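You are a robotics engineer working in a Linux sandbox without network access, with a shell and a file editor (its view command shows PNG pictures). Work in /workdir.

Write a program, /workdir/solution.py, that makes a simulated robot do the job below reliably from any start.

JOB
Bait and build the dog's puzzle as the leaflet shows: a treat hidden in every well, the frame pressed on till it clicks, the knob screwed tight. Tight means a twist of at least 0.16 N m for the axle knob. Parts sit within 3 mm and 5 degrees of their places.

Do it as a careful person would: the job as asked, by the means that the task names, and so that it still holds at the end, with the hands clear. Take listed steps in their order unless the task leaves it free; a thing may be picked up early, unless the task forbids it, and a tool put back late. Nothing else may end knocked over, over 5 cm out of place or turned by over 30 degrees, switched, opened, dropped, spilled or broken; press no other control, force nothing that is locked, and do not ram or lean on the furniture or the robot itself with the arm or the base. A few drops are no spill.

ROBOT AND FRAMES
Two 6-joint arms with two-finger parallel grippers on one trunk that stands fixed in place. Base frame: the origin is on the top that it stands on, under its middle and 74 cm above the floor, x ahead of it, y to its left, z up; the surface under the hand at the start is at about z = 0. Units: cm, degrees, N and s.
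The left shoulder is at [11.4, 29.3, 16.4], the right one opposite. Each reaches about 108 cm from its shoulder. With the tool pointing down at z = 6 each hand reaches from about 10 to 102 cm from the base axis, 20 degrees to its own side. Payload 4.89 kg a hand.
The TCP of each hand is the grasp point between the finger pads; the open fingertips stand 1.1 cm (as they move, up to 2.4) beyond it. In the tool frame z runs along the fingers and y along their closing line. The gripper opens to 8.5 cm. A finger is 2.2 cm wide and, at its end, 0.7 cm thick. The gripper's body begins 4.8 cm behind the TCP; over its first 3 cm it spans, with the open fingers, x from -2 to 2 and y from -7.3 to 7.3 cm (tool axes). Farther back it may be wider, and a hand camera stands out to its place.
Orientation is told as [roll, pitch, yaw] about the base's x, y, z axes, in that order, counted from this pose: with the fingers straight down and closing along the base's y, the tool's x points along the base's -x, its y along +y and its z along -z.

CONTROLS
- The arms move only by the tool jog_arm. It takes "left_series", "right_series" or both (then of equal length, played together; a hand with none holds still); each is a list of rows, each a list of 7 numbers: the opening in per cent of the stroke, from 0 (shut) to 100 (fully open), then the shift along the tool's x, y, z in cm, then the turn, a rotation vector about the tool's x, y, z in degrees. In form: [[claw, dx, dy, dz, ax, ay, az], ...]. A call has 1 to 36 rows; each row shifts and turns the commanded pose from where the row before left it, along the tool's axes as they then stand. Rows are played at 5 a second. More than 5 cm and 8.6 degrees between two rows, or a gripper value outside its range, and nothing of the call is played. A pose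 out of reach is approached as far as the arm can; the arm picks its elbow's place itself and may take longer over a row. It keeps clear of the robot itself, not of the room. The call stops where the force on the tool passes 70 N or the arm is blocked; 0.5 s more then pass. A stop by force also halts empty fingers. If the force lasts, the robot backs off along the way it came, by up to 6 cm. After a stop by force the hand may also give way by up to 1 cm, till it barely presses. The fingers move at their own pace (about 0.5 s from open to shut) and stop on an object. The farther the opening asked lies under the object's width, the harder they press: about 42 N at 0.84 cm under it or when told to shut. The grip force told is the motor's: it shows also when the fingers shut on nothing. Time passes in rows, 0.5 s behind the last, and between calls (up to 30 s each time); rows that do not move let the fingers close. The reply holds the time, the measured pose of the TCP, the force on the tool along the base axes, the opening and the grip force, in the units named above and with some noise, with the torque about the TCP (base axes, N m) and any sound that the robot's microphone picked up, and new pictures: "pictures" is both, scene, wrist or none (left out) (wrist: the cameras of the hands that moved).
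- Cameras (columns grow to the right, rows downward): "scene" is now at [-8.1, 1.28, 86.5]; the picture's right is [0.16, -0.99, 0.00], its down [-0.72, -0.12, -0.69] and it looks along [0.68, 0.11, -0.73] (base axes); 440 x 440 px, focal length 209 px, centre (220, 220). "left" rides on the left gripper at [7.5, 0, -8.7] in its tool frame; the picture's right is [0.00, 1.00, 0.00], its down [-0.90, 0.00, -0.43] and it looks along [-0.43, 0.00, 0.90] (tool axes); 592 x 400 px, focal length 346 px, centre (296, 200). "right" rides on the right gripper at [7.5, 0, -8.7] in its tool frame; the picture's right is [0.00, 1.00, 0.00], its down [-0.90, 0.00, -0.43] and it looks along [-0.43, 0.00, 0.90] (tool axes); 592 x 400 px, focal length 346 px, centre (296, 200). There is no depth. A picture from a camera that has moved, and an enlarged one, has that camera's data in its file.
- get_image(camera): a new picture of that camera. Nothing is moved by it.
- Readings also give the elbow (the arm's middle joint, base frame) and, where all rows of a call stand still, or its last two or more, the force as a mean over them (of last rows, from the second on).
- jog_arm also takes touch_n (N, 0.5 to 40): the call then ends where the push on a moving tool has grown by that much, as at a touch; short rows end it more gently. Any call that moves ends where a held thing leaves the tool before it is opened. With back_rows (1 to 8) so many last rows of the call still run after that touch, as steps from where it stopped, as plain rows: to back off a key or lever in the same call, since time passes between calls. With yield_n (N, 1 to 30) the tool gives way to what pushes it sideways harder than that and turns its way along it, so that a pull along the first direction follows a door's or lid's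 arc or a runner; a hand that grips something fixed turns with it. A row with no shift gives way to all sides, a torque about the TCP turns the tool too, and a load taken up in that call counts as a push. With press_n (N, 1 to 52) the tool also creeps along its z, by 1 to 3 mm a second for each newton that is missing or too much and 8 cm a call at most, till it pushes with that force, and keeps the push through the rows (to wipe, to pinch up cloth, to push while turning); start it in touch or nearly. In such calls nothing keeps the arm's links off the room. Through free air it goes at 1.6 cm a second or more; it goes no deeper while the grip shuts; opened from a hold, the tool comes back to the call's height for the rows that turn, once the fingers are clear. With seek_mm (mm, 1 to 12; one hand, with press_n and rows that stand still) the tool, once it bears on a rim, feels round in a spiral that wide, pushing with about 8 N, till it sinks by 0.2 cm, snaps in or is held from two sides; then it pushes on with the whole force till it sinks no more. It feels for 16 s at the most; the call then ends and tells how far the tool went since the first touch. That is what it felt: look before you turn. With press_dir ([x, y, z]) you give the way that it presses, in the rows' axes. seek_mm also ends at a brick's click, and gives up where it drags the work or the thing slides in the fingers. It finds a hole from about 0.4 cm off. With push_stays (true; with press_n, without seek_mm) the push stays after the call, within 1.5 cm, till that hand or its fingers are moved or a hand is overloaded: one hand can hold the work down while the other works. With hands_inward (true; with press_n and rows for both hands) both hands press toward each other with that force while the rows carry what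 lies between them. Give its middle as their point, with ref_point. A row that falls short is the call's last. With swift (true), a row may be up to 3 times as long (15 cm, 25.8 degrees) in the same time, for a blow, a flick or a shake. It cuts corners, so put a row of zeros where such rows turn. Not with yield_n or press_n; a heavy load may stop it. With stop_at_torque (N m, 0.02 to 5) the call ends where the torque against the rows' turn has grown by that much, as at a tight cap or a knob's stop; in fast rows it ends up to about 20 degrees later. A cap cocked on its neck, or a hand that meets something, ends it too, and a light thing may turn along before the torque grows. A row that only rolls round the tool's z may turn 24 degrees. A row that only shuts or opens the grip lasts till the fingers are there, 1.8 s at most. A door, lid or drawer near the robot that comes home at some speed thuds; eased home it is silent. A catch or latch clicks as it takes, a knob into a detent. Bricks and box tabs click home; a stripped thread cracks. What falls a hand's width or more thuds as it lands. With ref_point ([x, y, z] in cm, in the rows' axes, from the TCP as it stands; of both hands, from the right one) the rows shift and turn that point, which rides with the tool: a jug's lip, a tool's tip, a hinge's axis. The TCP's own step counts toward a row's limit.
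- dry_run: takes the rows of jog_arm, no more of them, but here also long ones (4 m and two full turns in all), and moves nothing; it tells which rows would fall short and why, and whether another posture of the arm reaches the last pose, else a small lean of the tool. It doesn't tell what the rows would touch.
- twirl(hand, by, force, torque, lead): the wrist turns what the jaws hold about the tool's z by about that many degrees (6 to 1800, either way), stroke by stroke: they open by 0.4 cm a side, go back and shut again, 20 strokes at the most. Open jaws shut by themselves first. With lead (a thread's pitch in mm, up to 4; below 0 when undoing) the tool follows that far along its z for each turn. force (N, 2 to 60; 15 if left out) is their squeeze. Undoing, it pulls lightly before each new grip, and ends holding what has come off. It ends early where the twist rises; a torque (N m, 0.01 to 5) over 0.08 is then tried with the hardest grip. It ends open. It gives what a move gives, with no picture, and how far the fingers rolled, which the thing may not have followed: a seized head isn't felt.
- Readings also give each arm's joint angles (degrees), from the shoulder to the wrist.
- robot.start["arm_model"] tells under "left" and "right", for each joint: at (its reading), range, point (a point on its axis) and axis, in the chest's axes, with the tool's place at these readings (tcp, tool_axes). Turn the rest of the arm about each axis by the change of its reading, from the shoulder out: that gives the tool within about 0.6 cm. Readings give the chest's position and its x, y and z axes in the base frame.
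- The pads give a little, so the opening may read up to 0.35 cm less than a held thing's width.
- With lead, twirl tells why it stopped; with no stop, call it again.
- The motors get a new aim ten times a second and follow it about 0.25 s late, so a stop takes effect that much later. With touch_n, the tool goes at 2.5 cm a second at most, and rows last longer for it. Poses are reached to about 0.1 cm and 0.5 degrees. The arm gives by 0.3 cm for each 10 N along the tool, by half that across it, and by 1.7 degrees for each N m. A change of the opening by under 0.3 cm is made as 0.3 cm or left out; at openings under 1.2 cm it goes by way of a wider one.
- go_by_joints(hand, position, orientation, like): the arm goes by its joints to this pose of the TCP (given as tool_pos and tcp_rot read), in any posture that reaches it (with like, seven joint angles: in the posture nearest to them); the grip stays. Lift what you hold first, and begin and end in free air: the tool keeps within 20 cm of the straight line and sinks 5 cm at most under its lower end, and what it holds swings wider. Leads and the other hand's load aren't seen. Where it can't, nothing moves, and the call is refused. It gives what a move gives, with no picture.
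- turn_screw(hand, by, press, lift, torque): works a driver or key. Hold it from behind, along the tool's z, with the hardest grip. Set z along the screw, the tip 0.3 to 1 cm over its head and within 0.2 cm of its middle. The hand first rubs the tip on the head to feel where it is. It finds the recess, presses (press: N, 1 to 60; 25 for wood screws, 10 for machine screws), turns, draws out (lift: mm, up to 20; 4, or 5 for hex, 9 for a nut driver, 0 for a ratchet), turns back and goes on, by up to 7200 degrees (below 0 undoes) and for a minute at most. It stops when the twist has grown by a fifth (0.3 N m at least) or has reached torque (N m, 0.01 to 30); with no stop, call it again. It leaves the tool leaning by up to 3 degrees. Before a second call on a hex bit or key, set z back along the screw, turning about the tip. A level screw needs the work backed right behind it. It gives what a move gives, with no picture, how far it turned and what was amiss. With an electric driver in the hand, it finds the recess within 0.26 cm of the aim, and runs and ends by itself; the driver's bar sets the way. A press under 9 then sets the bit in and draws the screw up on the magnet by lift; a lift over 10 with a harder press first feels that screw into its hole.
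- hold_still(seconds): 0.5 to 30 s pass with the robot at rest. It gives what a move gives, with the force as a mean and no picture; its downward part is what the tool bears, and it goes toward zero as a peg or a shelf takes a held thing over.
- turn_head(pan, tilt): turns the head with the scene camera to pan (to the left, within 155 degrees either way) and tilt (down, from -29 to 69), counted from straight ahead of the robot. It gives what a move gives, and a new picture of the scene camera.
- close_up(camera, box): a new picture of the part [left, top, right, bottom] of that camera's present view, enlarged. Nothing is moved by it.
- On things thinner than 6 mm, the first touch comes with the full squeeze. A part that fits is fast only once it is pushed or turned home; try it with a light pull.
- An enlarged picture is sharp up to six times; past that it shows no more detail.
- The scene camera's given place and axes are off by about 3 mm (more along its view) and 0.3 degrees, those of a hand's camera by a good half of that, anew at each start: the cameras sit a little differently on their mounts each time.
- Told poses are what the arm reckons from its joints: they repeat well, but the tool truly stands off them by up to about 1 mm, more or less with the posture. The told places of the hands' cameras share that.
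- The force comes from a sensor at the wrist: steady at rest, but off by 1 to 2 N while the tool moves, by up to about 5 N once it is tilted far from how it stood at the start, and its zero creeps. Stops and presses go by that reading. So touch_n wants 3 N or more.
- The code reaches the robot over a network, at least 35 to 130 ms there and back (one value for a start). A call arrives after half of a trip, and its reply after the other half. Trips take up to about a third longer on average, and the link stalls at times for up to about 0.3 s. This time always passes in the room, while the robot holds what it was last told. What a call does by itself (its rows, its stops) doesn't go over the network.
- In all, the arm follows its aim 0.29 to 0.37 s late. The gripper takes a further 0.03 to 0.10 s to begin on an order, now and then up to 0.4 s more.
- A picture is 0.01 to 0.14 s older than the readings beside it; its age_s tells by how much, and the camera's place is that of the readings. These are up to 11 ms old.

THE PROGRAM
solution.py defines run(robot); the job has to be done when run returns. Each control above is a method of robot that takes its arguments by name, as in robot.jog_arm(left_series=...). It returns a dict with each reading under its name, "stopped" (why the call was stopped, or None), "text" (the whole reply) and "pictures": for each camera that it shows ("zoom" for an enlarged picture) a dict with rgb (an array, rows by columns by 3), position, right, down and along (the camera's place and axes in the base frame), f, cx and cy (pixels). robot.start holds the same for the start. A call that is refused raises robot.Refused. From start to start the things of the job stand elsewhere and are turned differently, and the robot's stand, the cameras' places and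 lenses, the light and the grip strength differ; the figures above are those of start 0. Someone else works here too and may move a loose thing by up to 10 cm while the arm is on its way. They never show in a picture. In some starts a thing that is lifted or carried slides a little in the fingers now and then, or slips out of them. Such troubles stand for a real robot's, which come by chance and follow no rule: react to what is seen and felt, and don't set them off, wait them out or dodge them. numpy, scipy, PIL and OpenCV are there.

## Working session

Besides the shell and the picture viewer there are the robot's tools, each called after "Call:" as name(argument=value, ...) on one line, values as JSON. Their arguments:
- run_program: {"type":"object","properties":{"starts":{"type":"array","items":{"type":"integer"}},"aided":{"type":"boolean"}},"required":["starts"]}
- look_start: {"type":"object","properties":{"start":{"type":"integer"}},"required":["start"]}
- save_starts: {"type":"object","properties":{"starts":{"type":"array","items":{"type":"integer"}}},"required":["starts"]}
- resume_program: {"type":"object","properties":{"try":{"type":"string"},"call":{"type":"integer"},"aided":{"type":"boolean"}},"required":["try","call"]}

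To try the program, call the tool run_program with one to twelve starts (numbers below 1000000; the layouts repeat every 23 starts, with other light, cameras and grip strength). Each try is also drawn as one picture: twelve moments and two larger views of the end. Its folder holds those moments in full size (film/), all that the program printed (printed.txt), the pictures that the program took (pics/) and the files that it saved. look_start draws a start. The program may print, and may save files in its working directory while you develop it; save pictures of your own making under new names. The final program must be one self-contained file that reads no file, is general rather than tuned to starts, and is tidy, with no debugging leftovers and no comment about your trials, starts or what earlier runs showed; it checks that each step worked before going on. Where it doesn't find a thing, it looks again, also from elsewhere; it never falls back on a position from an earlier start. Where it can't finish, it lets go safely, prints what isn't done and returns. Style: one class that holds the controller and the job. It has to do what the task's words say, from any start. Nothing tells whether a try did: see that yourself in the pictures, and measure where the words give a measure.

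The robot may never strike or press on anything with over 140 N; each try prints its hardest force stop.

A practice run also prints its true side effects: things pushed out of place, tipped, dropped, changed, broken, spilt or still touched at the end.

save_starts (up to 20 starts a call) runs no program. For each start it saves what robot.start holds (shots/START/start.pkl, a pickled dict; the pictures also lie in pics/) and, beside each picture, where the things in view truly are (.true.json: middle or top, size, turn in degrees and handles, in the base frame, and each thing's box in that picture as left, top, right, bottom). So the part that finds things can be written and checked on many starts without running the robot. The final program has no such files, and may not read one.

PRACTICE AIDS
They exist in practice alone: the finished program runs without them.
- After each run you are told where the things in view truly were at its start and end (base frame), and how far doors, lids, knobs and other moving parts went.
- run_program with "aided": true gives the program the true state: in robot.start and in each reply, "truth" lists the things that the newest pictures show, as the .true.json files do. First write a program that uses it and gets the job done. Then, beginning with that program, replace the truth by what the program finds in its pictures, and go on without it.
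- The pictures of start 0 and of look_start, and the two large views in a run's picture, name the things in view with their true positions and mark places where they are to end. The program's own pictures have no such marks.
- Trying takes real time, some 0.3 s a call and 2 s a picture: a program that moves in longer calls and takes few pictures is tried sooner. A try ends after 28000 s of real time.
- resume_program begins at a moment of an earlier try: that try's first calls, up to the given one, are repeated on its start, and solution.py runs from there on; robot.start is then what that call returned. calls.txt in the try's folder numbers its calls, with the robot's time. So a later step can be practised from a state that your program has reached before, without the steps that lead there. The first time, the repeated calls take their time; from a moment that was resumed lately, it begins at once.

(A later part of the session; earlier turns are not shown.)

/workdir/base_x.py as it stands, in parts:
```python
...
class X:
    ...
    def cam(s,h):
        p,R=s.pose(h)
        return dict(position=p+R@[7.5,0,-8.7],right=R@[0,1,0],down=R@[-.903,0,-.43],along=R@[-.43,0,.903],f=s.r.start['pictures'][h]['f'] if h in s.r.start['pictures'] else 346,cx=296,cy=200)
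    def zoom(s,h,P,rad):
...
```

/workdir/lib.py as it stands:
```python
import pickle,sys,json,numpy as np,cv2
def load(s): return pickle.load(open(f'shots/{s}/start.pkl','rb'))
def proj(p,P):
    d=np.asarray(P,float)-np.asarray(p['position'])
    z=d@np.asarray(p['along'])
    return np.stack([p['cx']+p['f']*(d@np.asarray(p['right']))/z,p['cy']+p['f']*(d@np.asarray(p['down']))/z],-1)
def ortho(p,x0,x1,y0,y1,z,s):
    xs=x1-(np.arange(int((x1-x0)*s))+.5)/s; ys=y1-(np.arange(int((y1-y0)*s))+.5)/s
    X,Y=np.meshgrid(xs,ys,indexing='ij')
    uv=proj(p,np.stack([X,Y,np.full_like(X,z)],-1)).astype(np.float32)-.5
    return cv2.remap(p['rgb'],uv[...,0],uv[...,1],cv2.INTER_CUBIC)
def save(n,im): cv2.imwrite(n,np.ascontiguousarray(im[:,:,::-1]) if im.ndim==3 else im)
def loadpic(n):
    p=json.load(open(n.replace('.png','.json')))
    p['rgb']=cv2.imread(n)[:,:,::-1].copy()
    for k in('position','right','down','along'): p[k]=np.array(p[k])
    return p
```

View /workdir/pics/z.png

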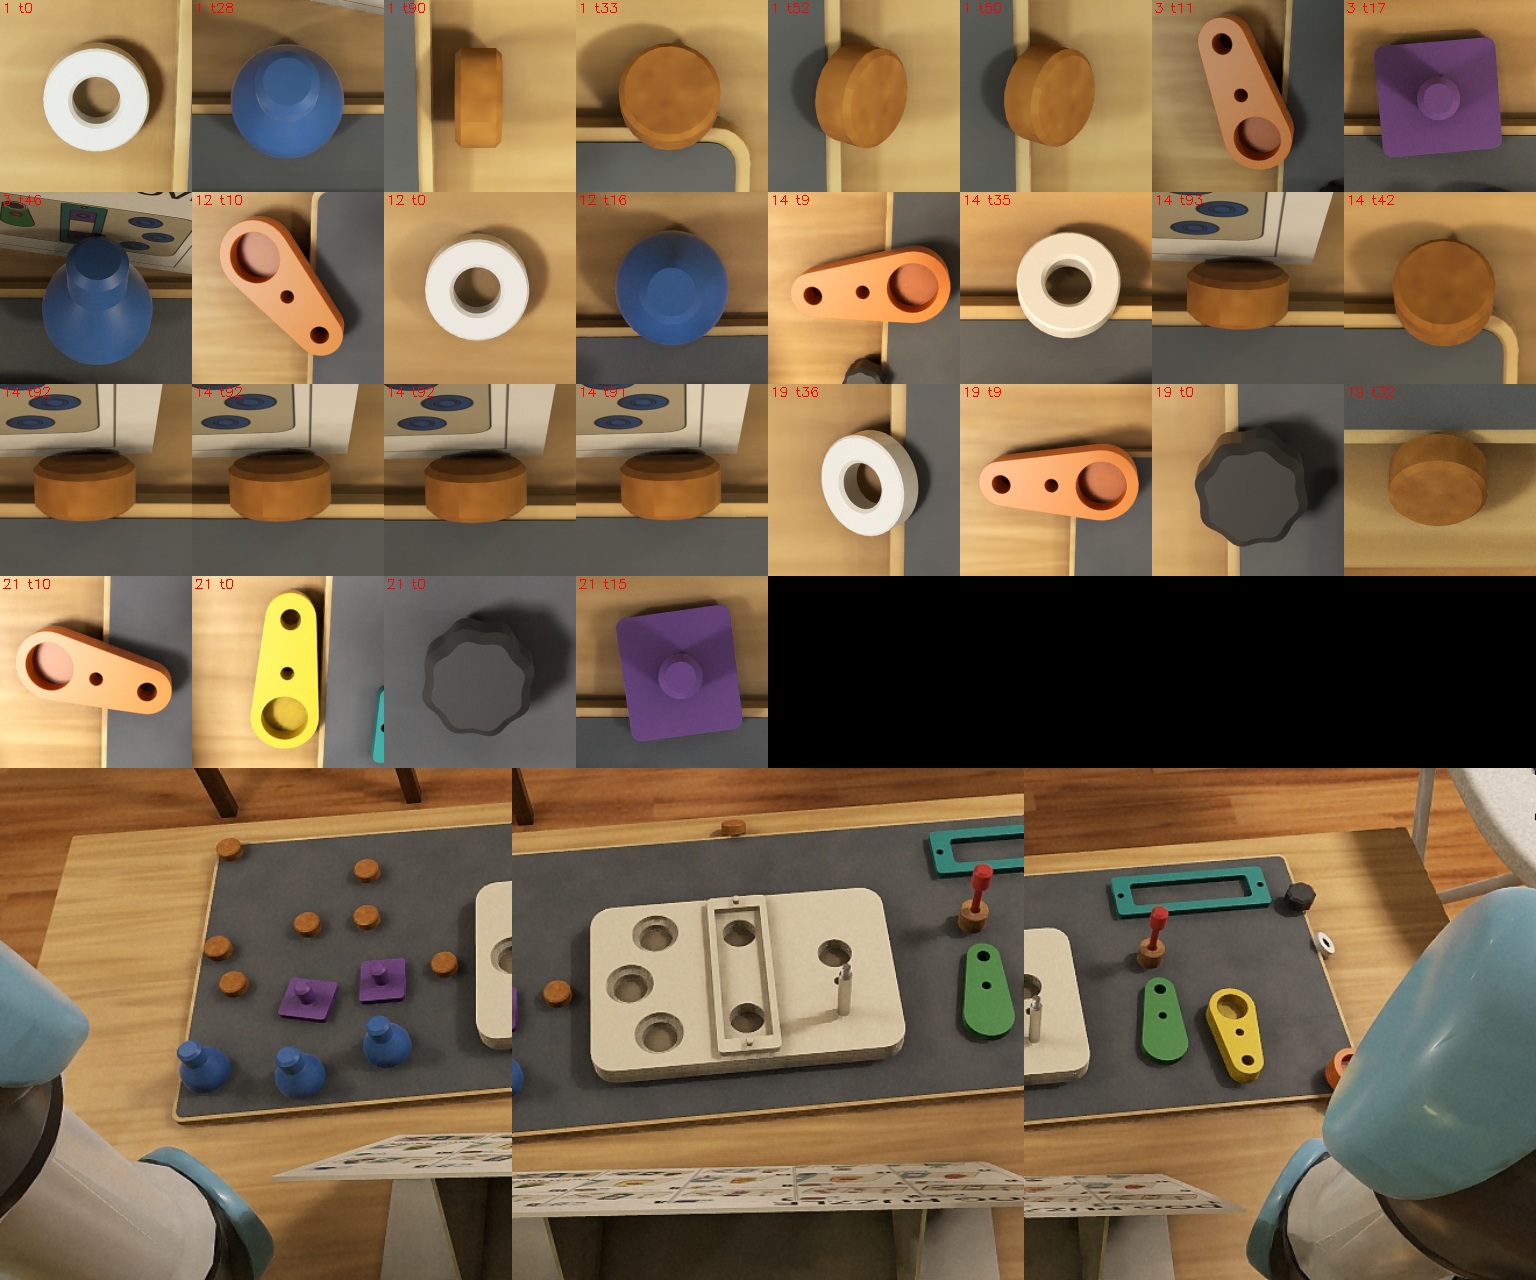

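```bash
mkdir -p /workdir/src; cd /workdir; cat > src/a_head.py <<'E'
"""Baits and builds the dog's puzzle in the order of its leaflet.

Lengths are in cm, angles in degrees, poses are 4 x 4 matrices in the robot's base frame.
Every part is found by its colour, measured by fitting its outline to pictures, and
measured again in the hand and in its place.
"""
from itertools import product

import cv2
import numpy as np
from scipy.optimize import least_squares
from scipy.spatial.transform import Rotation

UP = np.array([0.0, 0.0, 1.0])
FINGERS_DOWN = np.diag([-1.0, 1.0, -1.0, 1.0])


def shift(x=0.0, y=0.0, z=0.0):
    pose = np.eye(4)
    pose[:3, 3] = x, y, z
    return pose


def turn(x=0.0, y=0.0, z=0.0):
    """The turn by a rotation vector."""
    pose = np.eye(4)
    pose[:3, :3] = cv2.Rodrigues(np.radians([x, y, z]))[0]
    return pose


def inverse(pose):
    return np.linalg.inv(pose)


def carry(pose, points):
    return np.asarray(points, float) @ pose[:3, :3].T + pose[:3, 3]


def turned_about(pose, point, rotation):
    return shift(*point) @ turn(*rotation) @ shift(*-np.asarray(point)) @ pose


def rotation_of(pose):
    return Rotation.from_matrix(pose[:3, :3]).as_rotvec(degrees=True)


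def swing(start, end):
    """The rotation vector of the shortest turn from one direction to another."""
    axis = np.cross(start, end)
    size = np.linalg.norm(axis)
    return np.degrees(np.arctan2(size, np.dot(start, end))) * axis / max(size, 1e-12)


def angle_between(one, other):
    return np.linalg.norm(swing(one, other))


def tilt_of(pose):
    return np.degrees(np.arccos(np.clip(pose[2, 2], -1, 1)))


def yaw_of(pose):
    return np.degrees(np.arctan2(pose[1, 0] - pose[0, 1], pose[0, 0] + pose[1, 1]))


def wrap(angle, period=360.0):
    return (angle + period / 2) % period - period / 2


def circle(radius, z, x=0.0, y=0.0, count=32):
    angles = np.linspace(0, 2 * np.pi, count, endpoint=False)
    return np.c_[x + radius * np.cos(angles), y + radius * np.sin(angles), np.full(count, z)]


def oblong(half_x, half_y, radius, z):
    points = carry(turn(z=0.1), circle(radius, z))
    points[:, :2] += np.sign(points[:, :2]) * [half_x - radius, half_y - radius]
    return points


def lobes(radius, z):
    return circle(radius * (1 + 0.04 * np.cos(np.arange(64) * np.pi / 4)), z, count=64)


def lathe(*profile, section=circle):
    return np.vstack([section(radius, z) for radius, z in profile])


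def prism(outline, height):
    return np.vstack([outline, outline + height * UP])


def swivel(height):
    return prism(np.vstack([circle(1.6, 0, x=-3.5), circle(2.4, 0, x=3.3)]), height)


# Places on the puzzle's base, from the middle of its top face.
AXLE, PIN_HOLE, SWIVEL_WELL = (-5.2, -9.0), (-1.7, -9.0), (1.6, -9.0)
SLIDER_WELLS = [(-5.0, 0.0), (5.0, 0.0)]
CONE_WELLS = [(5.8, 8.2), (0.0, 10.8), (-5.8, 8.2)]
MAT_TOP, BASE_TOP, RAIL_HEIGHT, AXLE_HEIGHT = 1.0, 3.2, 0.8, 7.2
MAT_HALF, BASE_HALF = (17.0, 43.5), (9.5, 14.5)
EASEL_HALF, EASEL_HEIGHT, EASEL_LEAN, EASEL_DEPTH = 21.0, 26.3, 14.8, 18.3

# A shape is made of convex pieces, listed from the top down, and of rims: sharp edges that
# show from above. Its origin is the middle of its underside.
PIECES = {
    "treat": [lathe((1.15, 0), (1.3, 0.15), (1.3, 1.05), (1.15, 1.2))],
    "slider": [lathe((0.8, 0.7), (0.8, 2.55), (0.55, 2.8)), prism(oblong(2.4, 2.2, 0.4, 0), 0.7)],
    "frame": [prism(oblong(9.0, 2.9, 0.5, 0), 0.9)],
    "cone": [lathe((1.1, 2.7), (1.1, 4.3), (0.8, 4.6)),
             lathe((2.1, 0), (2.2, 0.1), (2.2, 0.6), (1.9, 1.5), (1.1, 2.7))],
    "orange cup": [swivel(2.0)],
    "yellow cup": [swivel(2.0)],
    "lid": [swivel(1.0)],
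    "ring": [lathe((1.4, 0), (1.4, 0.8))],
    "knob": [lathe((1.4, 0), (1.635, 0.3), (1.635, 1.8), (1.35, 2.2), section=lobes)],
    "pin": [lathe((0.9, 6.0), (0.9, 7.9), (0.6, 8.2)), lathe((0.25, 0), (0.4, 0.25), (0.4, 6.0))],
    "holder": [lathe((1.4, 0), (1.4, 2.2))],
    "base": [prism(oblong(*BASE_HALF, 2.5, -2.2), 2.2)],
    "mat": [oblong(*MAT_HALF, 0.6, 0)],
    "easel": [np.array([(x, y, z) for x, z in ((0, 0.4), (-EASEL_LEAN, EASEL_HEIGHT))
                        for y in (-EASEL_HALF, EASEL_HALF)]),
              np.array([(x, y, 0.2) for x in (-1, -EASEL_DEPTH)
                        for y in (-EASEL_HALF, EASEL_HALF)])],
}
CUP_RIMS = [circle(0.645, 2, x=-3.5), circle(0.44, 2), circle(1.65, 2, x=3.3)]
RIMS = {
    "treat": [circle(1.15, 1.2)],
    "frame": [oblong(7.0, 1.7, 0.5, 0.9), circle(0.36, 0.9, x=8.3), circle(0.36, 0.9, x=-8.3)],
    "orange cup": CUP_RIMS,
    "yellow cup": CUP_RIMS,
    "lid": [circle(0.645, 1, x=-3.5), circle(0.44, 1)],
    "ring": [circle(0.63, 0.69)],
    "knob": [lobes(1.35, 2.2)],
    "base": ([circle(1.65, 0, *well) for well in SLIDER_WELLS + [SWIVEL_WELL]]
             + [circle(2.27, 0, *well) for well in CONE_WELLS] + [circle(0.46, 0, *PIN_HOLE)]),
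}
E
cat > src/c_vision.py <<'E'
    # ------------------------------------------------------------------ pictures

    @staticmethod
    def project(view, points):
        seen = carry(view["to_camera"], points)
        return view["centre"] + view["f"] * seen[..., :2] / np.maximum(seen[..., 2:], 0.5)

    @staticmethod
    def sample(image, pixels):
        maps = (pixels.reshape(len(pixels), -1, 2) - 0.5).astype(np.float32)
        values = cv2.remap(image, maps, None, cv2.INTER_LINEAR)
        return values.reshape(pixels.shape[:-1] + image.shape[2:])

    def paint(self, mask, view, points, value):
        hull = cv2.convexHull(self.project(view, points).astype(np.float32))
        cv2.fillConvexPoly(mask, np.round(hull - 0.5).astype(np.int32), value)

    def develop(self, picture, camera):
        """A view: the picture's redness, yellowness and brightness, and its true camera pose."""
        told = shift(*picture["position"])
        told[:3, :3] = np.c_[picture["right"], picture["down"], picture["along"]]
        pose = told @ self.mount[camera]
        light = np.log(cv2.GaussianBlur(picture["rgb"].astype(np.float32), (0, 0), 0.8) + 8)
        red, green, blue = np.moveaxis(light - self.grey[camera], -1, 0).astype(np.float32)
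        view = {"told": told, "pose": pose, "to_camera": inverse(pose), "light": light,
                "f": picture["f"], "centre": np.array([picture["cx"], picture["cy"]]),
                "colour": np.dstack([red - green, green - blue, green])}
        free = np.zeros(green.shape, np.float32)
        free[1:-1, 1:-1] = 1
        if camera != "scene":
            tool = self.tool(camera)
            for middle, half in self.hand_boxes(self.now[camera + "_width"] + 0.1)[:4]:
                self.paint(free, view, carry(tool, middle + (half + 0.15) * CORNERS), 0)
        view["free"] = cv2.erode(free, np.ones((5, 5)))
        return view

    def balance(self, view, camera):
        """Takes the mat as the grey by which this camera's colours are judged."""
        grid = np.array(list(product(range(-15, 16), range(-42, 43), [0])), float)
        pixels = self.project(view, carry(self.mat, grid[np.abs(grid[:, 1]) > 17]))
        seen = self.sample(view["free"], pixels) > 0.5
        self.grey[camera] = np.median(self.sample(view["light"], pixels)[seen], axis=0)

    @staticmethod
    def likeness(kind, colour):
        """How much each colour is that of the part, from 0 to 1."""
        red, yellow, bright = np.moveaxis(colour, -1, 0)

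        def ramp(value, none, full):
            return np.clip((value - none) / (full - none), 0, 1)

        if kind == "treat":
            return (ramp(red + yellow, 0.6, 1.0) * ramp(red - 0.3 * yellow, 0.0, 0.08)
                    * ramp(red - 0.8 * yellow, 0.06, -0.02))
        if kind == "slider":
            return ramp(red, 0.0, 0.14) * ramp(yellow, -0.08, -0.28)
        if kind == "cone":
            return ramp(red, 0.0, -0.12) * ramp(yellow, -0.05, -0.2)
        if kind == "frame":
            return ramp(red, -0.08, -0.25) * ramp(np.abs(yellow) + 0.45 * red, 0.05, -0.03)
        if kind == "lid":
            return ramp(red, -0.04, -0.18) * ramp(yellow + 0.45 * red, -0.03, 0.07)
        if kind == "yellow cup":
            return ramp(yellow - 2.2 * red, 0.15, 0.35) * ramp(red, -0.15, -0.08)
        if kind == "orange cup":
            return ramp(red - 0.65 * yellow, -0.01, 0.06) * ramp(yellow - 0.25 * red, 0.03, 0.1)
        if kind == "pin":
            return ramp(red - 1.6 * np.abs(yellow), 0.15, 0.35)
        plain = ramp(np.abs(red) + np.abs(yellow), 0.42, 0.25)
        if kind == "knob":
            return plain * ramp(bright, 0.35, -0.9)
        return plain * ramp(bright, 0.2, 0.5)

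    # ------------------------------------------------------------------ outlines

    def edges(self, kind, pose, view):
        """Points on the part's visible edges: (places, picture normals, is on the outline)."""
        loops = []
        for piece in PIECES[kind]:
            points = carry(pose, piece)
            pixels = self.project(view, points)
            order = cv2.convexHull(pixels.astype(np.float32), returnPoints=False)[:, 0]
            loops.append((points[order], pixels[order]))
        outlines = len(loops)
        sight = view["pose"][:3, 3] - pose[:3, 3]
        if sight @ pose[:3, 2] > 0.3 * np.linalg.norm(sight):
            rims = [carry(pose, rim) for rim in RIMS.get(kind, [])]
            loops += [(rim, self.project(view, rim)) for rim in rims]
        sides = []
        for points, pixels in loops:
            run = np.r_[pixels[1:], pixels[:1]] - pixels
            length = np.hypot(*run.T) + 1e-9
            sides.append((length, run[:, ::-1] * [1, -1] / length[:, None]))
        spacing = max(sum(length.sum() for length, _ in sides) / 240, 2.0)
        found = []
        for index, ((points, _), (length, normals)) in enumerate(zip(loops, sides)):
            along = np.interp(np.arange(0, length.sum(), spacing), np.r_[0, length.cumsum()],
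                              np.arange(len(length) + 1))
            side, share = along.astype(int) % len(length), (along % 1)[:, None]
            places = points[side] * (1 - share) + points[(side + 1) % len(points)] * share
            pixels, shown = self.project(view, places), np.ones(len(places), bool)
            for other in range(outlines if index < outlines else outlines - 1):
                if other != index:
                    walls = sides[other][1]
                    shown &= (pixels @ walls.T - (loops[other][1] * walls).sum(1)).max(1) > 1
            found.append((places[shown], normals[side][shown],
                          np.full(shown.sum(), index < outlines)))
        return [np.concatenate(column) for column in zip(*found)]

    def match(self, kind, pose, view, reach):
        """Looks across each edge, up to `reach` cm, for the edge in the picture.

        Gives the edge points, their normals, how far off the picture's edges are (pixels)
        and how distinct they are (0 to 1).
        """
        places, normals, outer = self.edges(kind, pose, view)
        pixels = self.project(view, places)
        span = max(reach * view["f"] / np.linalg.norm(places.mean(0) - view["pose"][:3, 3]), 2.5)
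        seen = self.sample(view["free"], pixels) > 0.5
        if seen.sum() < 8:
            return places[:0], normals[:0], np.zeros(0), np.zeros(0)
        places, normals, outer, pixels = places[seen], normals[seen], outer[seen], pixels[seen]
        step = max(span / 12, 1.0)
        count = int(span / step) + 2
        offsets = np.arange(-count, count + 1) * step
        line = pixels[:, None] + offsets[None, :, None] * normals[:, None]
        aside = (normals[:, ::-1] * [1.5, -1.5])[:, None]
        colour = sum(self.sample(view["colour"], line + k * aside) for k in (-1, 0, 1)) / 3
        change = colour[:, 2:] - colour[:, :-2]
        strength = np.linalg.norm(change * [1, 1, 0.6], axis=-1)
        if kind in COLOURED:
            like = self.likeness(kind, colour)
            leaving = np.clip(like[:, :-2] - like[:, 2:], -0.1, 0.3)
            strength *= np.where(outer[:, None], 0.5 + 5 * leaving, 1)
        free = self.sample(view["free"], line) > 0.5
        strength *= free[:, 2:] & free[:, :-2]
        before, here, after = strength[:, :-2], strength[:, 1:-1], strength[:, 2:]
        nearness = np.exp(-(offsets[2:-2] / span) ** 2)
        merit = ((here >= before) & (here > after)) * np.sqrt(here) * nearness
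        best = np.arange(len(places)), merit.argmax(1)
        before, here, after = before[best], here[best], after[best]
        peak = np.clip((after - before) / np.maximum(4 * here - 2 * (before + after), 1e-6), -1, 1)
        distinct = (merit[best] > 0) * here ** 2 / (here ** 2 + 0.04 ** 2)
        return places, normals, offsets[2:-2][best[1]] + peak * step, distinct

    def fit(self, kind, guess, views, slack, reaches=(0.8, 0.5, 0.3, 0.2, 0.12, 0.08, 0.05),
            axes=np.eye(3)):
        """Moves a guessed pose till the part's edges lie on those in the views.

        `slack` is how far the guess may be off: three shifts and three turns along `axes`.
        """
        pose, moved = guess, np.zeros(6)
        slack = np.r_[slack[:3], np.radians(slack[3:])]
        for reach in reaches:
            middle = self.middle(kind, pose)
            normal, pull = np.eye(6), -moved
            for view in views:
                places, normals, off, weight = self.match(kind, pose, view, reach)
                seen = carry(view["to_camera"], places)
                way = np.c_[normals, -(normals * seen[:, :2]).sum(1) / seen[:, 2]]
                way = way @ view["pose"][:3, :3].T
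                rows = np.c_[way @ axes, np.cross(places - middle, way) @ axes] * slack
                pixel = seen[:, 2] / view["f"]
                spread = np.maximum(0.4 * reach, 0.7 * pixel)
                weight = weight / (spread ** 2 + (off * pixel) ** 2) / 4
                normal += rows.T @ (rows * weight[:, None])
                pull += rows.T @ (off * pixel * weight)
            step = np.linalg.solve(normal, pull)
            moved += step
            step = step * slack
            pose = shift(*axes @ step[:3]) @ turned_about(pose, middle, np.degrees(axes @ step[3:]))
        return pose

    def agreement(self, kind, pose, views):
        """The share of the part's edges that the views show where this pose has them."""
        shares = []
        for view in views:
            places, _, off, distinct = self.match(kind, pose, view, 0.1)
            if not len(places):
                return 0.0
            scale = view["f"] / np.linalg.norm(places.mean(0) - view["pose"][:3, 3])
            shares.append(np.mean(distinct * np.exp(-(off / max(0.045 * scale, 1.3)) ** 2)))
        return float(np.mean(shares))

    def best_fit(self, kind, guesses, views, slack):
        """The best of the fits from several guesses, and its agreement."""
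        rough = [self.fit(kind, guess, views, slack, (1.2, 0.8, 0.5, 0.3, 0.2))
                 for guess in guesses]
        rough.sort(key=lambda pose: -self.agreement(kind, pose, views))
        fine = [self.fit(kind, pose, views, slack, (0.3, 0.2, 0.2, 0.12, 0.12, 0.08, 0.05))
                for pose in rough[:5]]
        scores = [self.agreement(kind, pose, views) for pose in fine]
        return fine[int(np.argmax(scores))], max(scores)

    @staticmethod
    def middle(kind, pose):
        return carry(pose, UP * PIECES[kind][0][:, 2].max() / 2)

E
cat > t1.py <<'E'
from lib import *
import time
src=open('src/a_head.py').read()+'''
CORNERS=np.array(list(product((-1,1),repeat=3)))
COLOURED={"treat","slider","frame","cone","orange cup","yellow cup","lid","pin"}
class V:
    def __init__(s): s.mount={c:np.eye(4) for c in('left','right','scene')}; s.grey={c:np.log([101,99,92.]) for c in s.mount}
    def tool(s,h):
        T=shift(*s.now[h+'_tool_pos']); T[:3,:3]=Rotation.from_euler('xyz',s.now[h+'_tcp_rot'],degrees=True).as_matrix(); return T@FINGERS_DOWN
    def hand_boxes(s,w): return [(np.array([0,k*(w/2+.35),1.1-1.9]),np.array([1.1,.35,1.9])) for k in(-1,1)]
'''+open('src/c_vision.py').read()
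exec(src)
np.set_printoptions(suppress=True,precision=2,linewidth=170)
def draw(v,im,kind,pose,view,k=1,col=(255,0,0)):
    for u in v.project(view,v.edges(kind,pose,view)[0]): cv2.circle(im,tuple(int(a*k) for a in u),0 if k<=1 else 1,col,-1)
    return im
if __name__=='__main__':
    ims=[];E={}
    for s in range(23):
        v=V(); p=load(s)['pictures']['scene']; view=v.develop(p,'scene'); t=time.time()
        pose,sc=v.best_fit('easel',[shift(x,y)@turn(z=a) for x in(26,29,32) for y in range(-2,20,3) for a in(-5,0,5)],[view],np.array([5,5,0,0,0,10.]))
        print(s,pose[:2,3],round(yaw_of(pose),1),round(sc,2),end=' | '); E[s]=pose
        im=draw(v,cv2.resize(p['rgb'],None,fx=2,fy=2),'easel',pose,view,2); u=(2*v.project(view,carry(pose,[-8,3,0]))).astype(int); ims.append(im[u[1]-70:u[1]+70,u[0]-170:u[0]+170])
    ims+=[ims[0]*0]*2
    save('pics/z.png',np.vstack([np.hstack(ims[i:i+5]) for i in range(0,25,5)])); pickle.dump(E,open('easels.pkl','wb'))
E
python3 t1.py
```

```text
0 [32.1   2.88] 2.5 0.51 | 1 [28.17 10.12] -1.8 0.64 | 2 [29.15 -0.07] -6.2 0.6 | 3 [29.38  4.46] -0.6 0.52 | 4 [26.06  1.04] 4.3 0.54 | 5 [28.03  0.03] -0.9 0.59 | 6 [29.23  3.77] -1.3 0.54 | 7 [27.65  5.69] 1.0 0.61 | 8 [29.35  9.12] -0.7 0.54 | 9 [28.83  1.22] 0.2 0.59 | 10 [28.95  6.2 ] 3.8 0.52 | 11 [32.   16.74] -0.4 0.6 | 12 [31.12 11.13] 0.3 0.57 | 13 [29.07 11.03] -5.4 0.54 | 14 [31.66 14.02] -4.5 0.52 | 15 [31.02  8.75] -2.1 0.51 | 16 [28.29 12.26] -2.1 0.6 | 17 [28.26  1.51] -8.1 0.67 | 18 [31.12  2.68] -1.2 0.61 | 19 [31.23 -0.49] -4.6 0.58 | 20 [29.    9.89] -2.4 0.58 | 21 [31.61 -0.64] -5.4 0.53 | 22 [28.7   1.12] 6.1 0.63 | 
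```

View /workdir/pics/z.png

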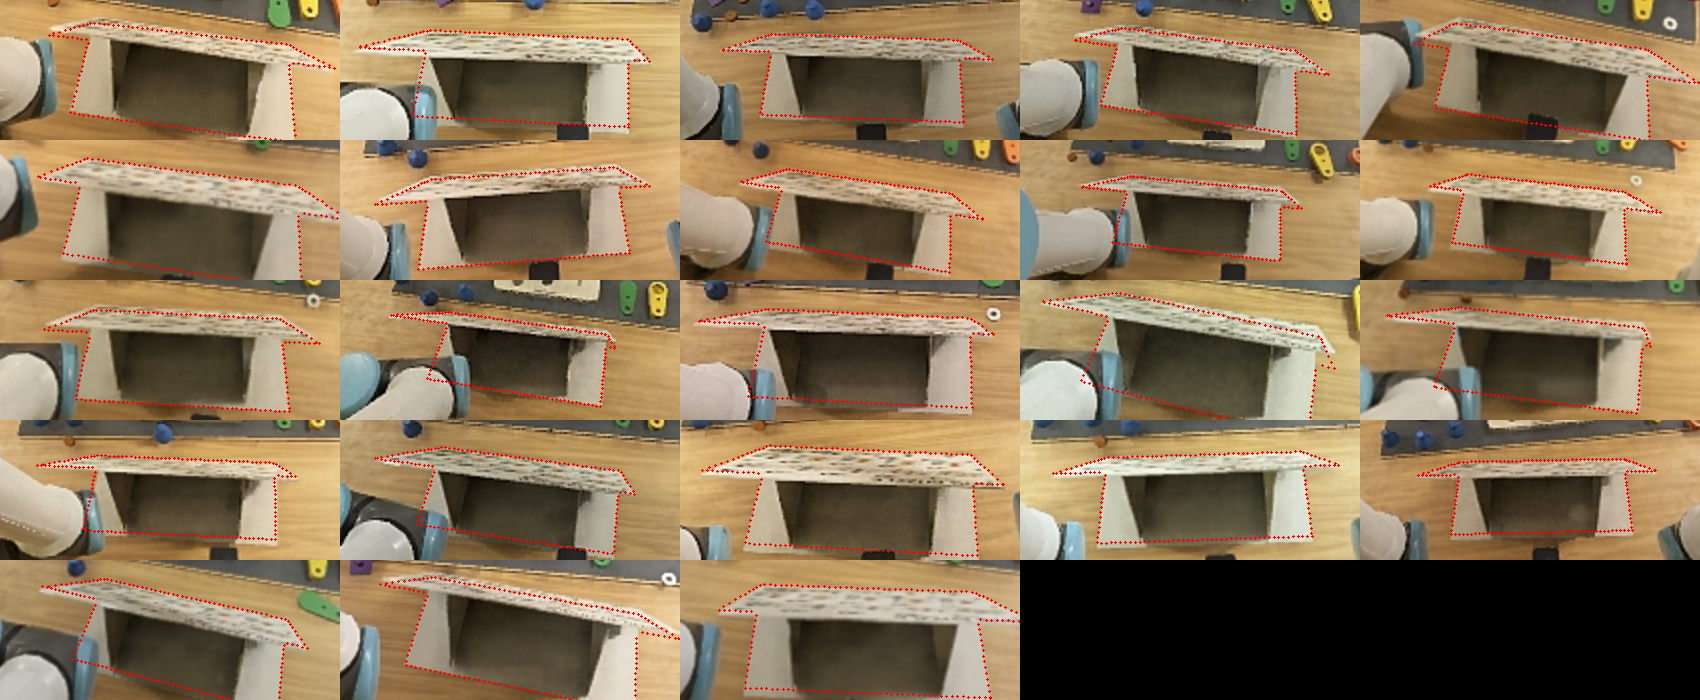

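```bash
cd /workdir; cat > t2.py <<'E'
from t1 import *
E=pickle.load(open('easels.pkl','rb'))
def links(hand,tcp,z=-UP):
    side=1 if hand=='right' else -1; B=np.array([6,-42*side,16.4]); W=tcp-24.2*z-B
    az=np.arctan2(W[1],W[0])-side*np.arcsin(13.4/np.hypot(*W[:2])); f=np.array([np.cos(az),np.sin(az),0]); n=side*np.cross(UP,f)
    a=np.cross(n,z);a/=np.linalg.norm(a)*np.sign(a@f); P=W-10*a; r,h=P@f,P[2]; d=np.hypot(r,h)
    el=np.arctan2(h,r)+np.arccos(np.clip((42.5**2+d*d-39.2**2)/85/d,-1,1)); u=f*np.cos(el)+UP*np.sin(el); S=B+13.8*n
    return [(B,B+16.5*n,6.2),(S,S+42.5*u,5.3),(B+W,B+P-1.5*a,4.2),(B+P,B+P-14*n,4.2)]
u,v=np.meshgrid(np.linspace(0,1,21),np.linspace(-21,21,43)); pts=np.c_[-14.8*u.ravel()-.4,v.ravel(),26.3*u.ravel()]
fin=np.array([(-18.3+3.3*t,y,25*t) for t in np.linspace(0,1,20) for y in(-12.6,12.6)]); pts=np.r_[pts,fin]
def clear(hand,tcp,P):
    o=[]
    for A,B,r in links(hand,np.array(tcp,float)):
        d=B-A;t=np.clip((P-A)@d/(d@d),0,1); o.append(np.linalg.norm(P-A-t[:,None]*d,axis=1).min()-r)
    return min(o)
for s in range(23):
    T={}
    for h in('scene','left','right'):
        for t in json.load(open(f'shots/{s}/pics/000_{h}.true.json'))['things']: T[tuple(t['centre'])]=t
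    pin=[t for t in T.values() if t['name']=='lock pin']; B=np.array(pin[0]['centre'])+[-5.5,23.5,-5.1] if pin else np.array([50,-2,0.])
    L=[(*c[:2],3.5) for c in T if c[1]>B[1]-3]; R=[(*c[:2],3.5) for c in T if c[1]<B[1]-3]
    work=[('left',p) for p in L]+[('right',p) for p in R]; put=[('left',B+[1.6,-9,6]),('left',B+[5,0,6]),('right',B+[0,0,6])]
    out=[]
    for y in (E[s][1,3],max(E[s][1,3]-4,0),4,2,0):
        e=E[s].copy(); e[1,3]=y; P=carry(e,pts); out.append((min(clear(h,p,P) for h,p in work),min(clear(h,p,P) for h,p in put)))
    P=carry(E[s],pts)
    print(s,B[:2],E[s][:2,3].round(1),'n<0:',sum(clear(h,p,P)<0 for h,p in work),'start %.1f'%clear('left',load(s)['left_tool_pos'],P),*np.round(out,1))
E
python3 t2.py
```

```text
0 [50.  8.] [32.1  2.9] n<0: 0 start 2.5 [1.1 5.3] [3.5 6.6] [0.2 5. ] [1.8 5.7] [3.5 6.6]
1 [50.  3.] [28.2 10.1] n<0: 9 start 0.9 [-5.3  2.7] [-3.3  2.8] [-1.7  2.9] [-0.1  3.3] [1.5 4.2]
2 [50. -2.] [29.2 -0.1] n<0: 0 start 3.6 [2.  5.7] [2.  5.6] [-1.8  5.1] [0.1 5.3] [2.  5.6]
3 [50.  8.] [29.4  4.5] n<0: 7 start 3.3 [-2.2  3.3] [1.5 4.7] [-1.8  3.4] [0.1 4. ] [2. 5.]
4 [45. 13.] [26.1  1. ] n<0: 2 start 0.0 [-0.1  3.1] [0.8 4. ] [-2.9  0.9] [-1.   2.3] [0.8 4. ]
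5 [50.  8.] [28.  0.] n<0: 0 start 1.4 [1.5 4. ] [1.5 4. ] [-1.7  2.3] [-0.2  3. ] [1.5 4. ]
6 [50. -2.] [29.2  3.8] n<0: 2 start 2.0 [-0.7  3.7] [2.1 4.6] [-0.9  3.7] [0.6 4. ] [2.1 4.6]
7 [50.  8.] [27.7  5.7] n<0: 10 start 2.3 [-3.4  1.2] [-0.2  2.6] [-2.1  1.5] [-0.4  2.4] [1.3 3.7]
8 [50.  8.] [29.3  9.1] n<0: 9 start -0.1 [-5.   3.2] [-2.3  3.3] [-1.5  3.4] [0.2 4. ] [2.  4.9]
9 [50.  8.] [28.8  1.2] n<0: 0 start 3.8 [0.9 3.8] [1.8 4.5] [-1.4  2.7] [0.2 3.4] [1.8 4.5]
10 [50.  8.] [29.   6.2] n<0: 11 start 2.5 [-3.3  1.5] [-1.1  3. ] [-2.5  2.1] [-0.9  3.1] [0.9 4.4]
11 [50. 13.] [32.  16.7] n<0: 8 start 1.0 [-5.4  5.1] [-4.2  5.1] [0.3 5.4] [2. 6.] [3.5 6.8]
12 [50.  8.] [31.1 11.1] n<0: 7 start 2.0 [-4.9  4.6] [-2.7  4.5] [0.4 4.7] [1.5 5.3] [1.6 6.1]
13 [50.  8.] [29.1 11. ] n<0: 10 start 0.4 [-4.6  4. ] [-3.6  4.4] [-1.1  4.6] [0.3 4.9] [2.  4.9]
14 [50.  8.] [31.7 14. ] n<0: 6 start 2.9 [-4.6  6. ] [-1.7  6.3] [0.8 6.7] [1.9 7. ] [3.2 6.7]
15 [50.  8.] [31.   8.8] n<0: 7 start 0.6 [-4.6  5.1] [-1.5  5.3] [-1.1  5.3] [0.4 5.7] [2.1 6.5]
16 [50. 13.] [28.3 12.3] n<0: 11 start 2.5 [-5.1  2.1] [-4.5  2.2] [-2.   2.5] [-0.1  3.2] [1.6 3.9]
17 [50. -2.] [28.3  1.5] n<0: 0 start 6.2 [0.5 5.2] [1.6 5.3] [-1.4  4.9] [0.1 5.1] [1.6 5.3]
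18 [50. -2.] [31.1  2.7] n<0: 0 start 4.8 [2.1 5.4] [2.9 6. ] [1.3 5.3] [2.6 5.5] [2.9 6. ]
19 [50. -2.] [31.2 -0.5] n<0: 1 start 6.7 [-0.2  7. ] [-0.3  6.9] [-0.5  6.5] [-0.4  6.6] [-0.3  6.9]
20 [50. 13.] [29.   9.9] n<0: 11 start 1.4 [-5.   2.9] [-3.3  3.1] [-1.8  3.2] [0.1 3.8] [2.  4.3]
21 [50.  8.] [31.6 -0.6] n<0: 0 start 5.5 [2.6 6.3] [2.3 6.6] [-0.1  7. ] [1.7 7.2] [2.3 6.6]
22 [50.  8.] [28.7  1.1] n<0: 0 start 3.7 [0.9 3.5] [1.9 4.3] [-1.6  1.6] [0.1 2.8] [1.9 4.3]
```

```bash
cd /workdir
cat > t3.py <<'E'
from t1 import *
def calib(v,h,pics,base):
    for it in range(3):
        M=[]
        for p in pics:
            v.now=p['read']; view=v.develop(p,h)
            pose=v.fit('base',base,[view],np.array([1,1,.3,.3,.3,2.]))
            pl,n,off,w=v.match('base',pose,view,.1)
            M.append((view,carry(inverse(pose),pl),n,(v.project(view,pl)*n).sum(1)+off,w))
        def un(q): return shift(*q[:3])@turn(*q[3:6]),base@shift(*q[6:8])@turn(z=q[8])
        def res(q,split=False):
            m,b=un(q); o=[]
            for view,pl,n,t,w in M: o.append(w*((v.project(dict(view,to_camera=inverse(view['told']@m)),carry(b,pl))*n).sum(1)-t))
            return o if split else np.concatenate(o+[q[:6]*2])
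        q=least_squares(res,np.zeros(9),loss='cauchy',f_scale=.5).x; R=res(q,1); v.mount[h],base=un(q)
    return q,base,M,R
if __name__=='__main__':
  CAL={}; A=[]
  for s in (1,3,12,14,19,21):
    D=pickle.load(open(f'runs/009_start{s}/data.pkl','rb')); v=V(); v.mat=shift(*D['B']+[3,0,1])
    for h in('left','right'):
        pics=[p for k,p in D['cal'] if k==h]; v.now=pics[0]['read']; v.balance(v.develop(pics[0],h),h)
        q,b,M,R=calib(v,h,pics[1:],shift(*D['B']+[0,0,3.2]))
        print(s,h,q[:6],b[:2,3]-D['B'][:2],round(yaw_of(b),2),np.array([np.median(abs(r)) for r in R]), (inverse(v.tool(h))@M[-1][0]['told']@v.mount[h])[:3,3])
        CAL[s,h]=(v.mount[h],v.grey[h],b)
        for (view,pl,n,t,w),r in zip(M,R): A.append(np.c_[pl,-r*carry(view['to_camera'],carry(b,pl))[:,2]/view['f']])
  pickle.dump(CAL,open('cal.pkl','wb')); A=np.vstack(A)
  for n,m in dict(x=(abs(A[:,0])>9.49),y=abs(A[:,1])>14.49,c=(abs(A[:,0])>8.4)&(abs(A[:,1])>13.4),sw=np.hypot(A[:,0]-1.6,A[:,1]+9)<2,cw=(A[:,1]>5)&(A[:,1]<13.5)&(abs(A[:,0])<8.3)).items():
      print(n,[(k.sum(),np.percentile(A[k,3],[25,50,75])) for k in (m&(A[:,2]>-.1),m&(A[:,2]<-2)) if k.any()])
  for c in SLIDER_WELLS+CONE_WELLS+[SWIVEL_WELL,PIN_HOLE]:
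      d=A[:,:2]-c; r=np.hypot(*d.T); k=(abs(r-(2.27 if c in CONE_WELLS else .46 if c==PIN_HOLE else 1.65))<.03)&(abs(A[:,3])<.12); print(c,np.linalg.lstsq(np.c_[d[k]/r[k,None],np.ones(k.sum())],A[k,3],rcond=None)[0].round(3).tolist())
E
python3 t3.py
```

```text
1 left [-0.1   0.03 -0.08  0.2   0.11  0.02] [-0.15 -0.06] -0.06 [0.35 0.22 0.47 0.19] [ 7.44 -0.04 -8.81]
1 right [ 0.03  0.18  0.42  0.16  0.09 -0.18] [-0.02  0.01] 0.35 [0.3  0.2  0.39 0.25] [ 7.28 -0.02 -8.44]
3 left [-0.04  0.   -0.71  0.09  0.01  0.33] [ 0.03 -0.  ] -0.23 [0.24 0.16 0.22 0.14] [ 7.78  0.05 -9.4 ]
3 right [ 0.08  0.17 -0.19 -0.09  0.48 -0.66] [ 0.03 -0.07] 0.64 [0.2  0.17 0.23 0.17] [ 7.55  0.02 -8.98]
12 left [-0.02  0.05 -0.06  0.22 -0.18  0.56] [ 0.   -0.05] -0.32 [0.32 0.18 0.27 0.16] [ 7.43  0.08 -8.83]
12 right [ 0.08  0.24 -0.08  0.21  0.18 -0.17] [ 0.02 -0.04] 0.31 [0.35 0.28 0.31 0.2 ] [ 7.46  0.03 -8.88]
14 left [-0.12 -0.11  0.4   0.15  0.04  0.02] [ 0.14 -0.01] -0.04 [0.32 0.21 0.35 0.2 ] [ 7.36 -0.05 -8.35]
14 right [-0.34  0.29 -0.02  0.07  0.13 -0.06] [ 0.12 -0.07] 0.05 [0.37 0.25 0.44 0.29] [ 7.35 -0.41 -8.84]
19 left [-0.01  0.03 -0.18  0.08  0.05 -0.17] [-0.02  0.01] 0.25 [0.25 0.2  0.29 0.22] [ 7.49  0.11 -8.94]
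19 right [-0.05  0.1  -0.07  0.16  0.21 -0.52] [-0.03  0.01] 0.71 [0.35 0.21 0.38 0.24] [ 7.57 -0.1  -8.85]
21 left [-0.2  -0.05 -0.04  0.1  -0.17  0.41] [0.1  0.05] -0.35 [0.28 0.14 0.25 0.19] [ 7.52 -0.1  -8.79]
21 right [ 0.04  0.16 -0.14  0.17  0.35 -0.68] [-0.02 -0.03] 0.77 [0.34 0.21 0.37 0.32] [ 7.56  0.   -8.9 ]
x [(np.int64(517), array([-0.  ,  0.01,  0.01]))]
y [(np.int64(257), array([-0.01, -0.  ,  0.01]))]
c [(np.int64(153), array([0.06, 0.08, 0.1 ]))]
sw [(np.int64(631), array([-0.  ,  0.03,  0.05]))]
cw [(np.int64(2573), array([-0.01,  0.01,  0.03]))]
(-5.0, 0.0) [-0.01, -0.015, 0.036]
(5.0, 0.0) [0.017, -0.01, 0.031]
(5.8, 8.2) [0.017, 0.017, 0.014]
(0.0, 10.8) [-0.004, 0.025, 0.011]
(-5.8, 8.2) [-0.025, 0.014, 0.006]
(1.6, -9.0) [0.017, -0.037, 0.029]
(-1.7, -9.0) [0.004, -0.011, 0.057]
```

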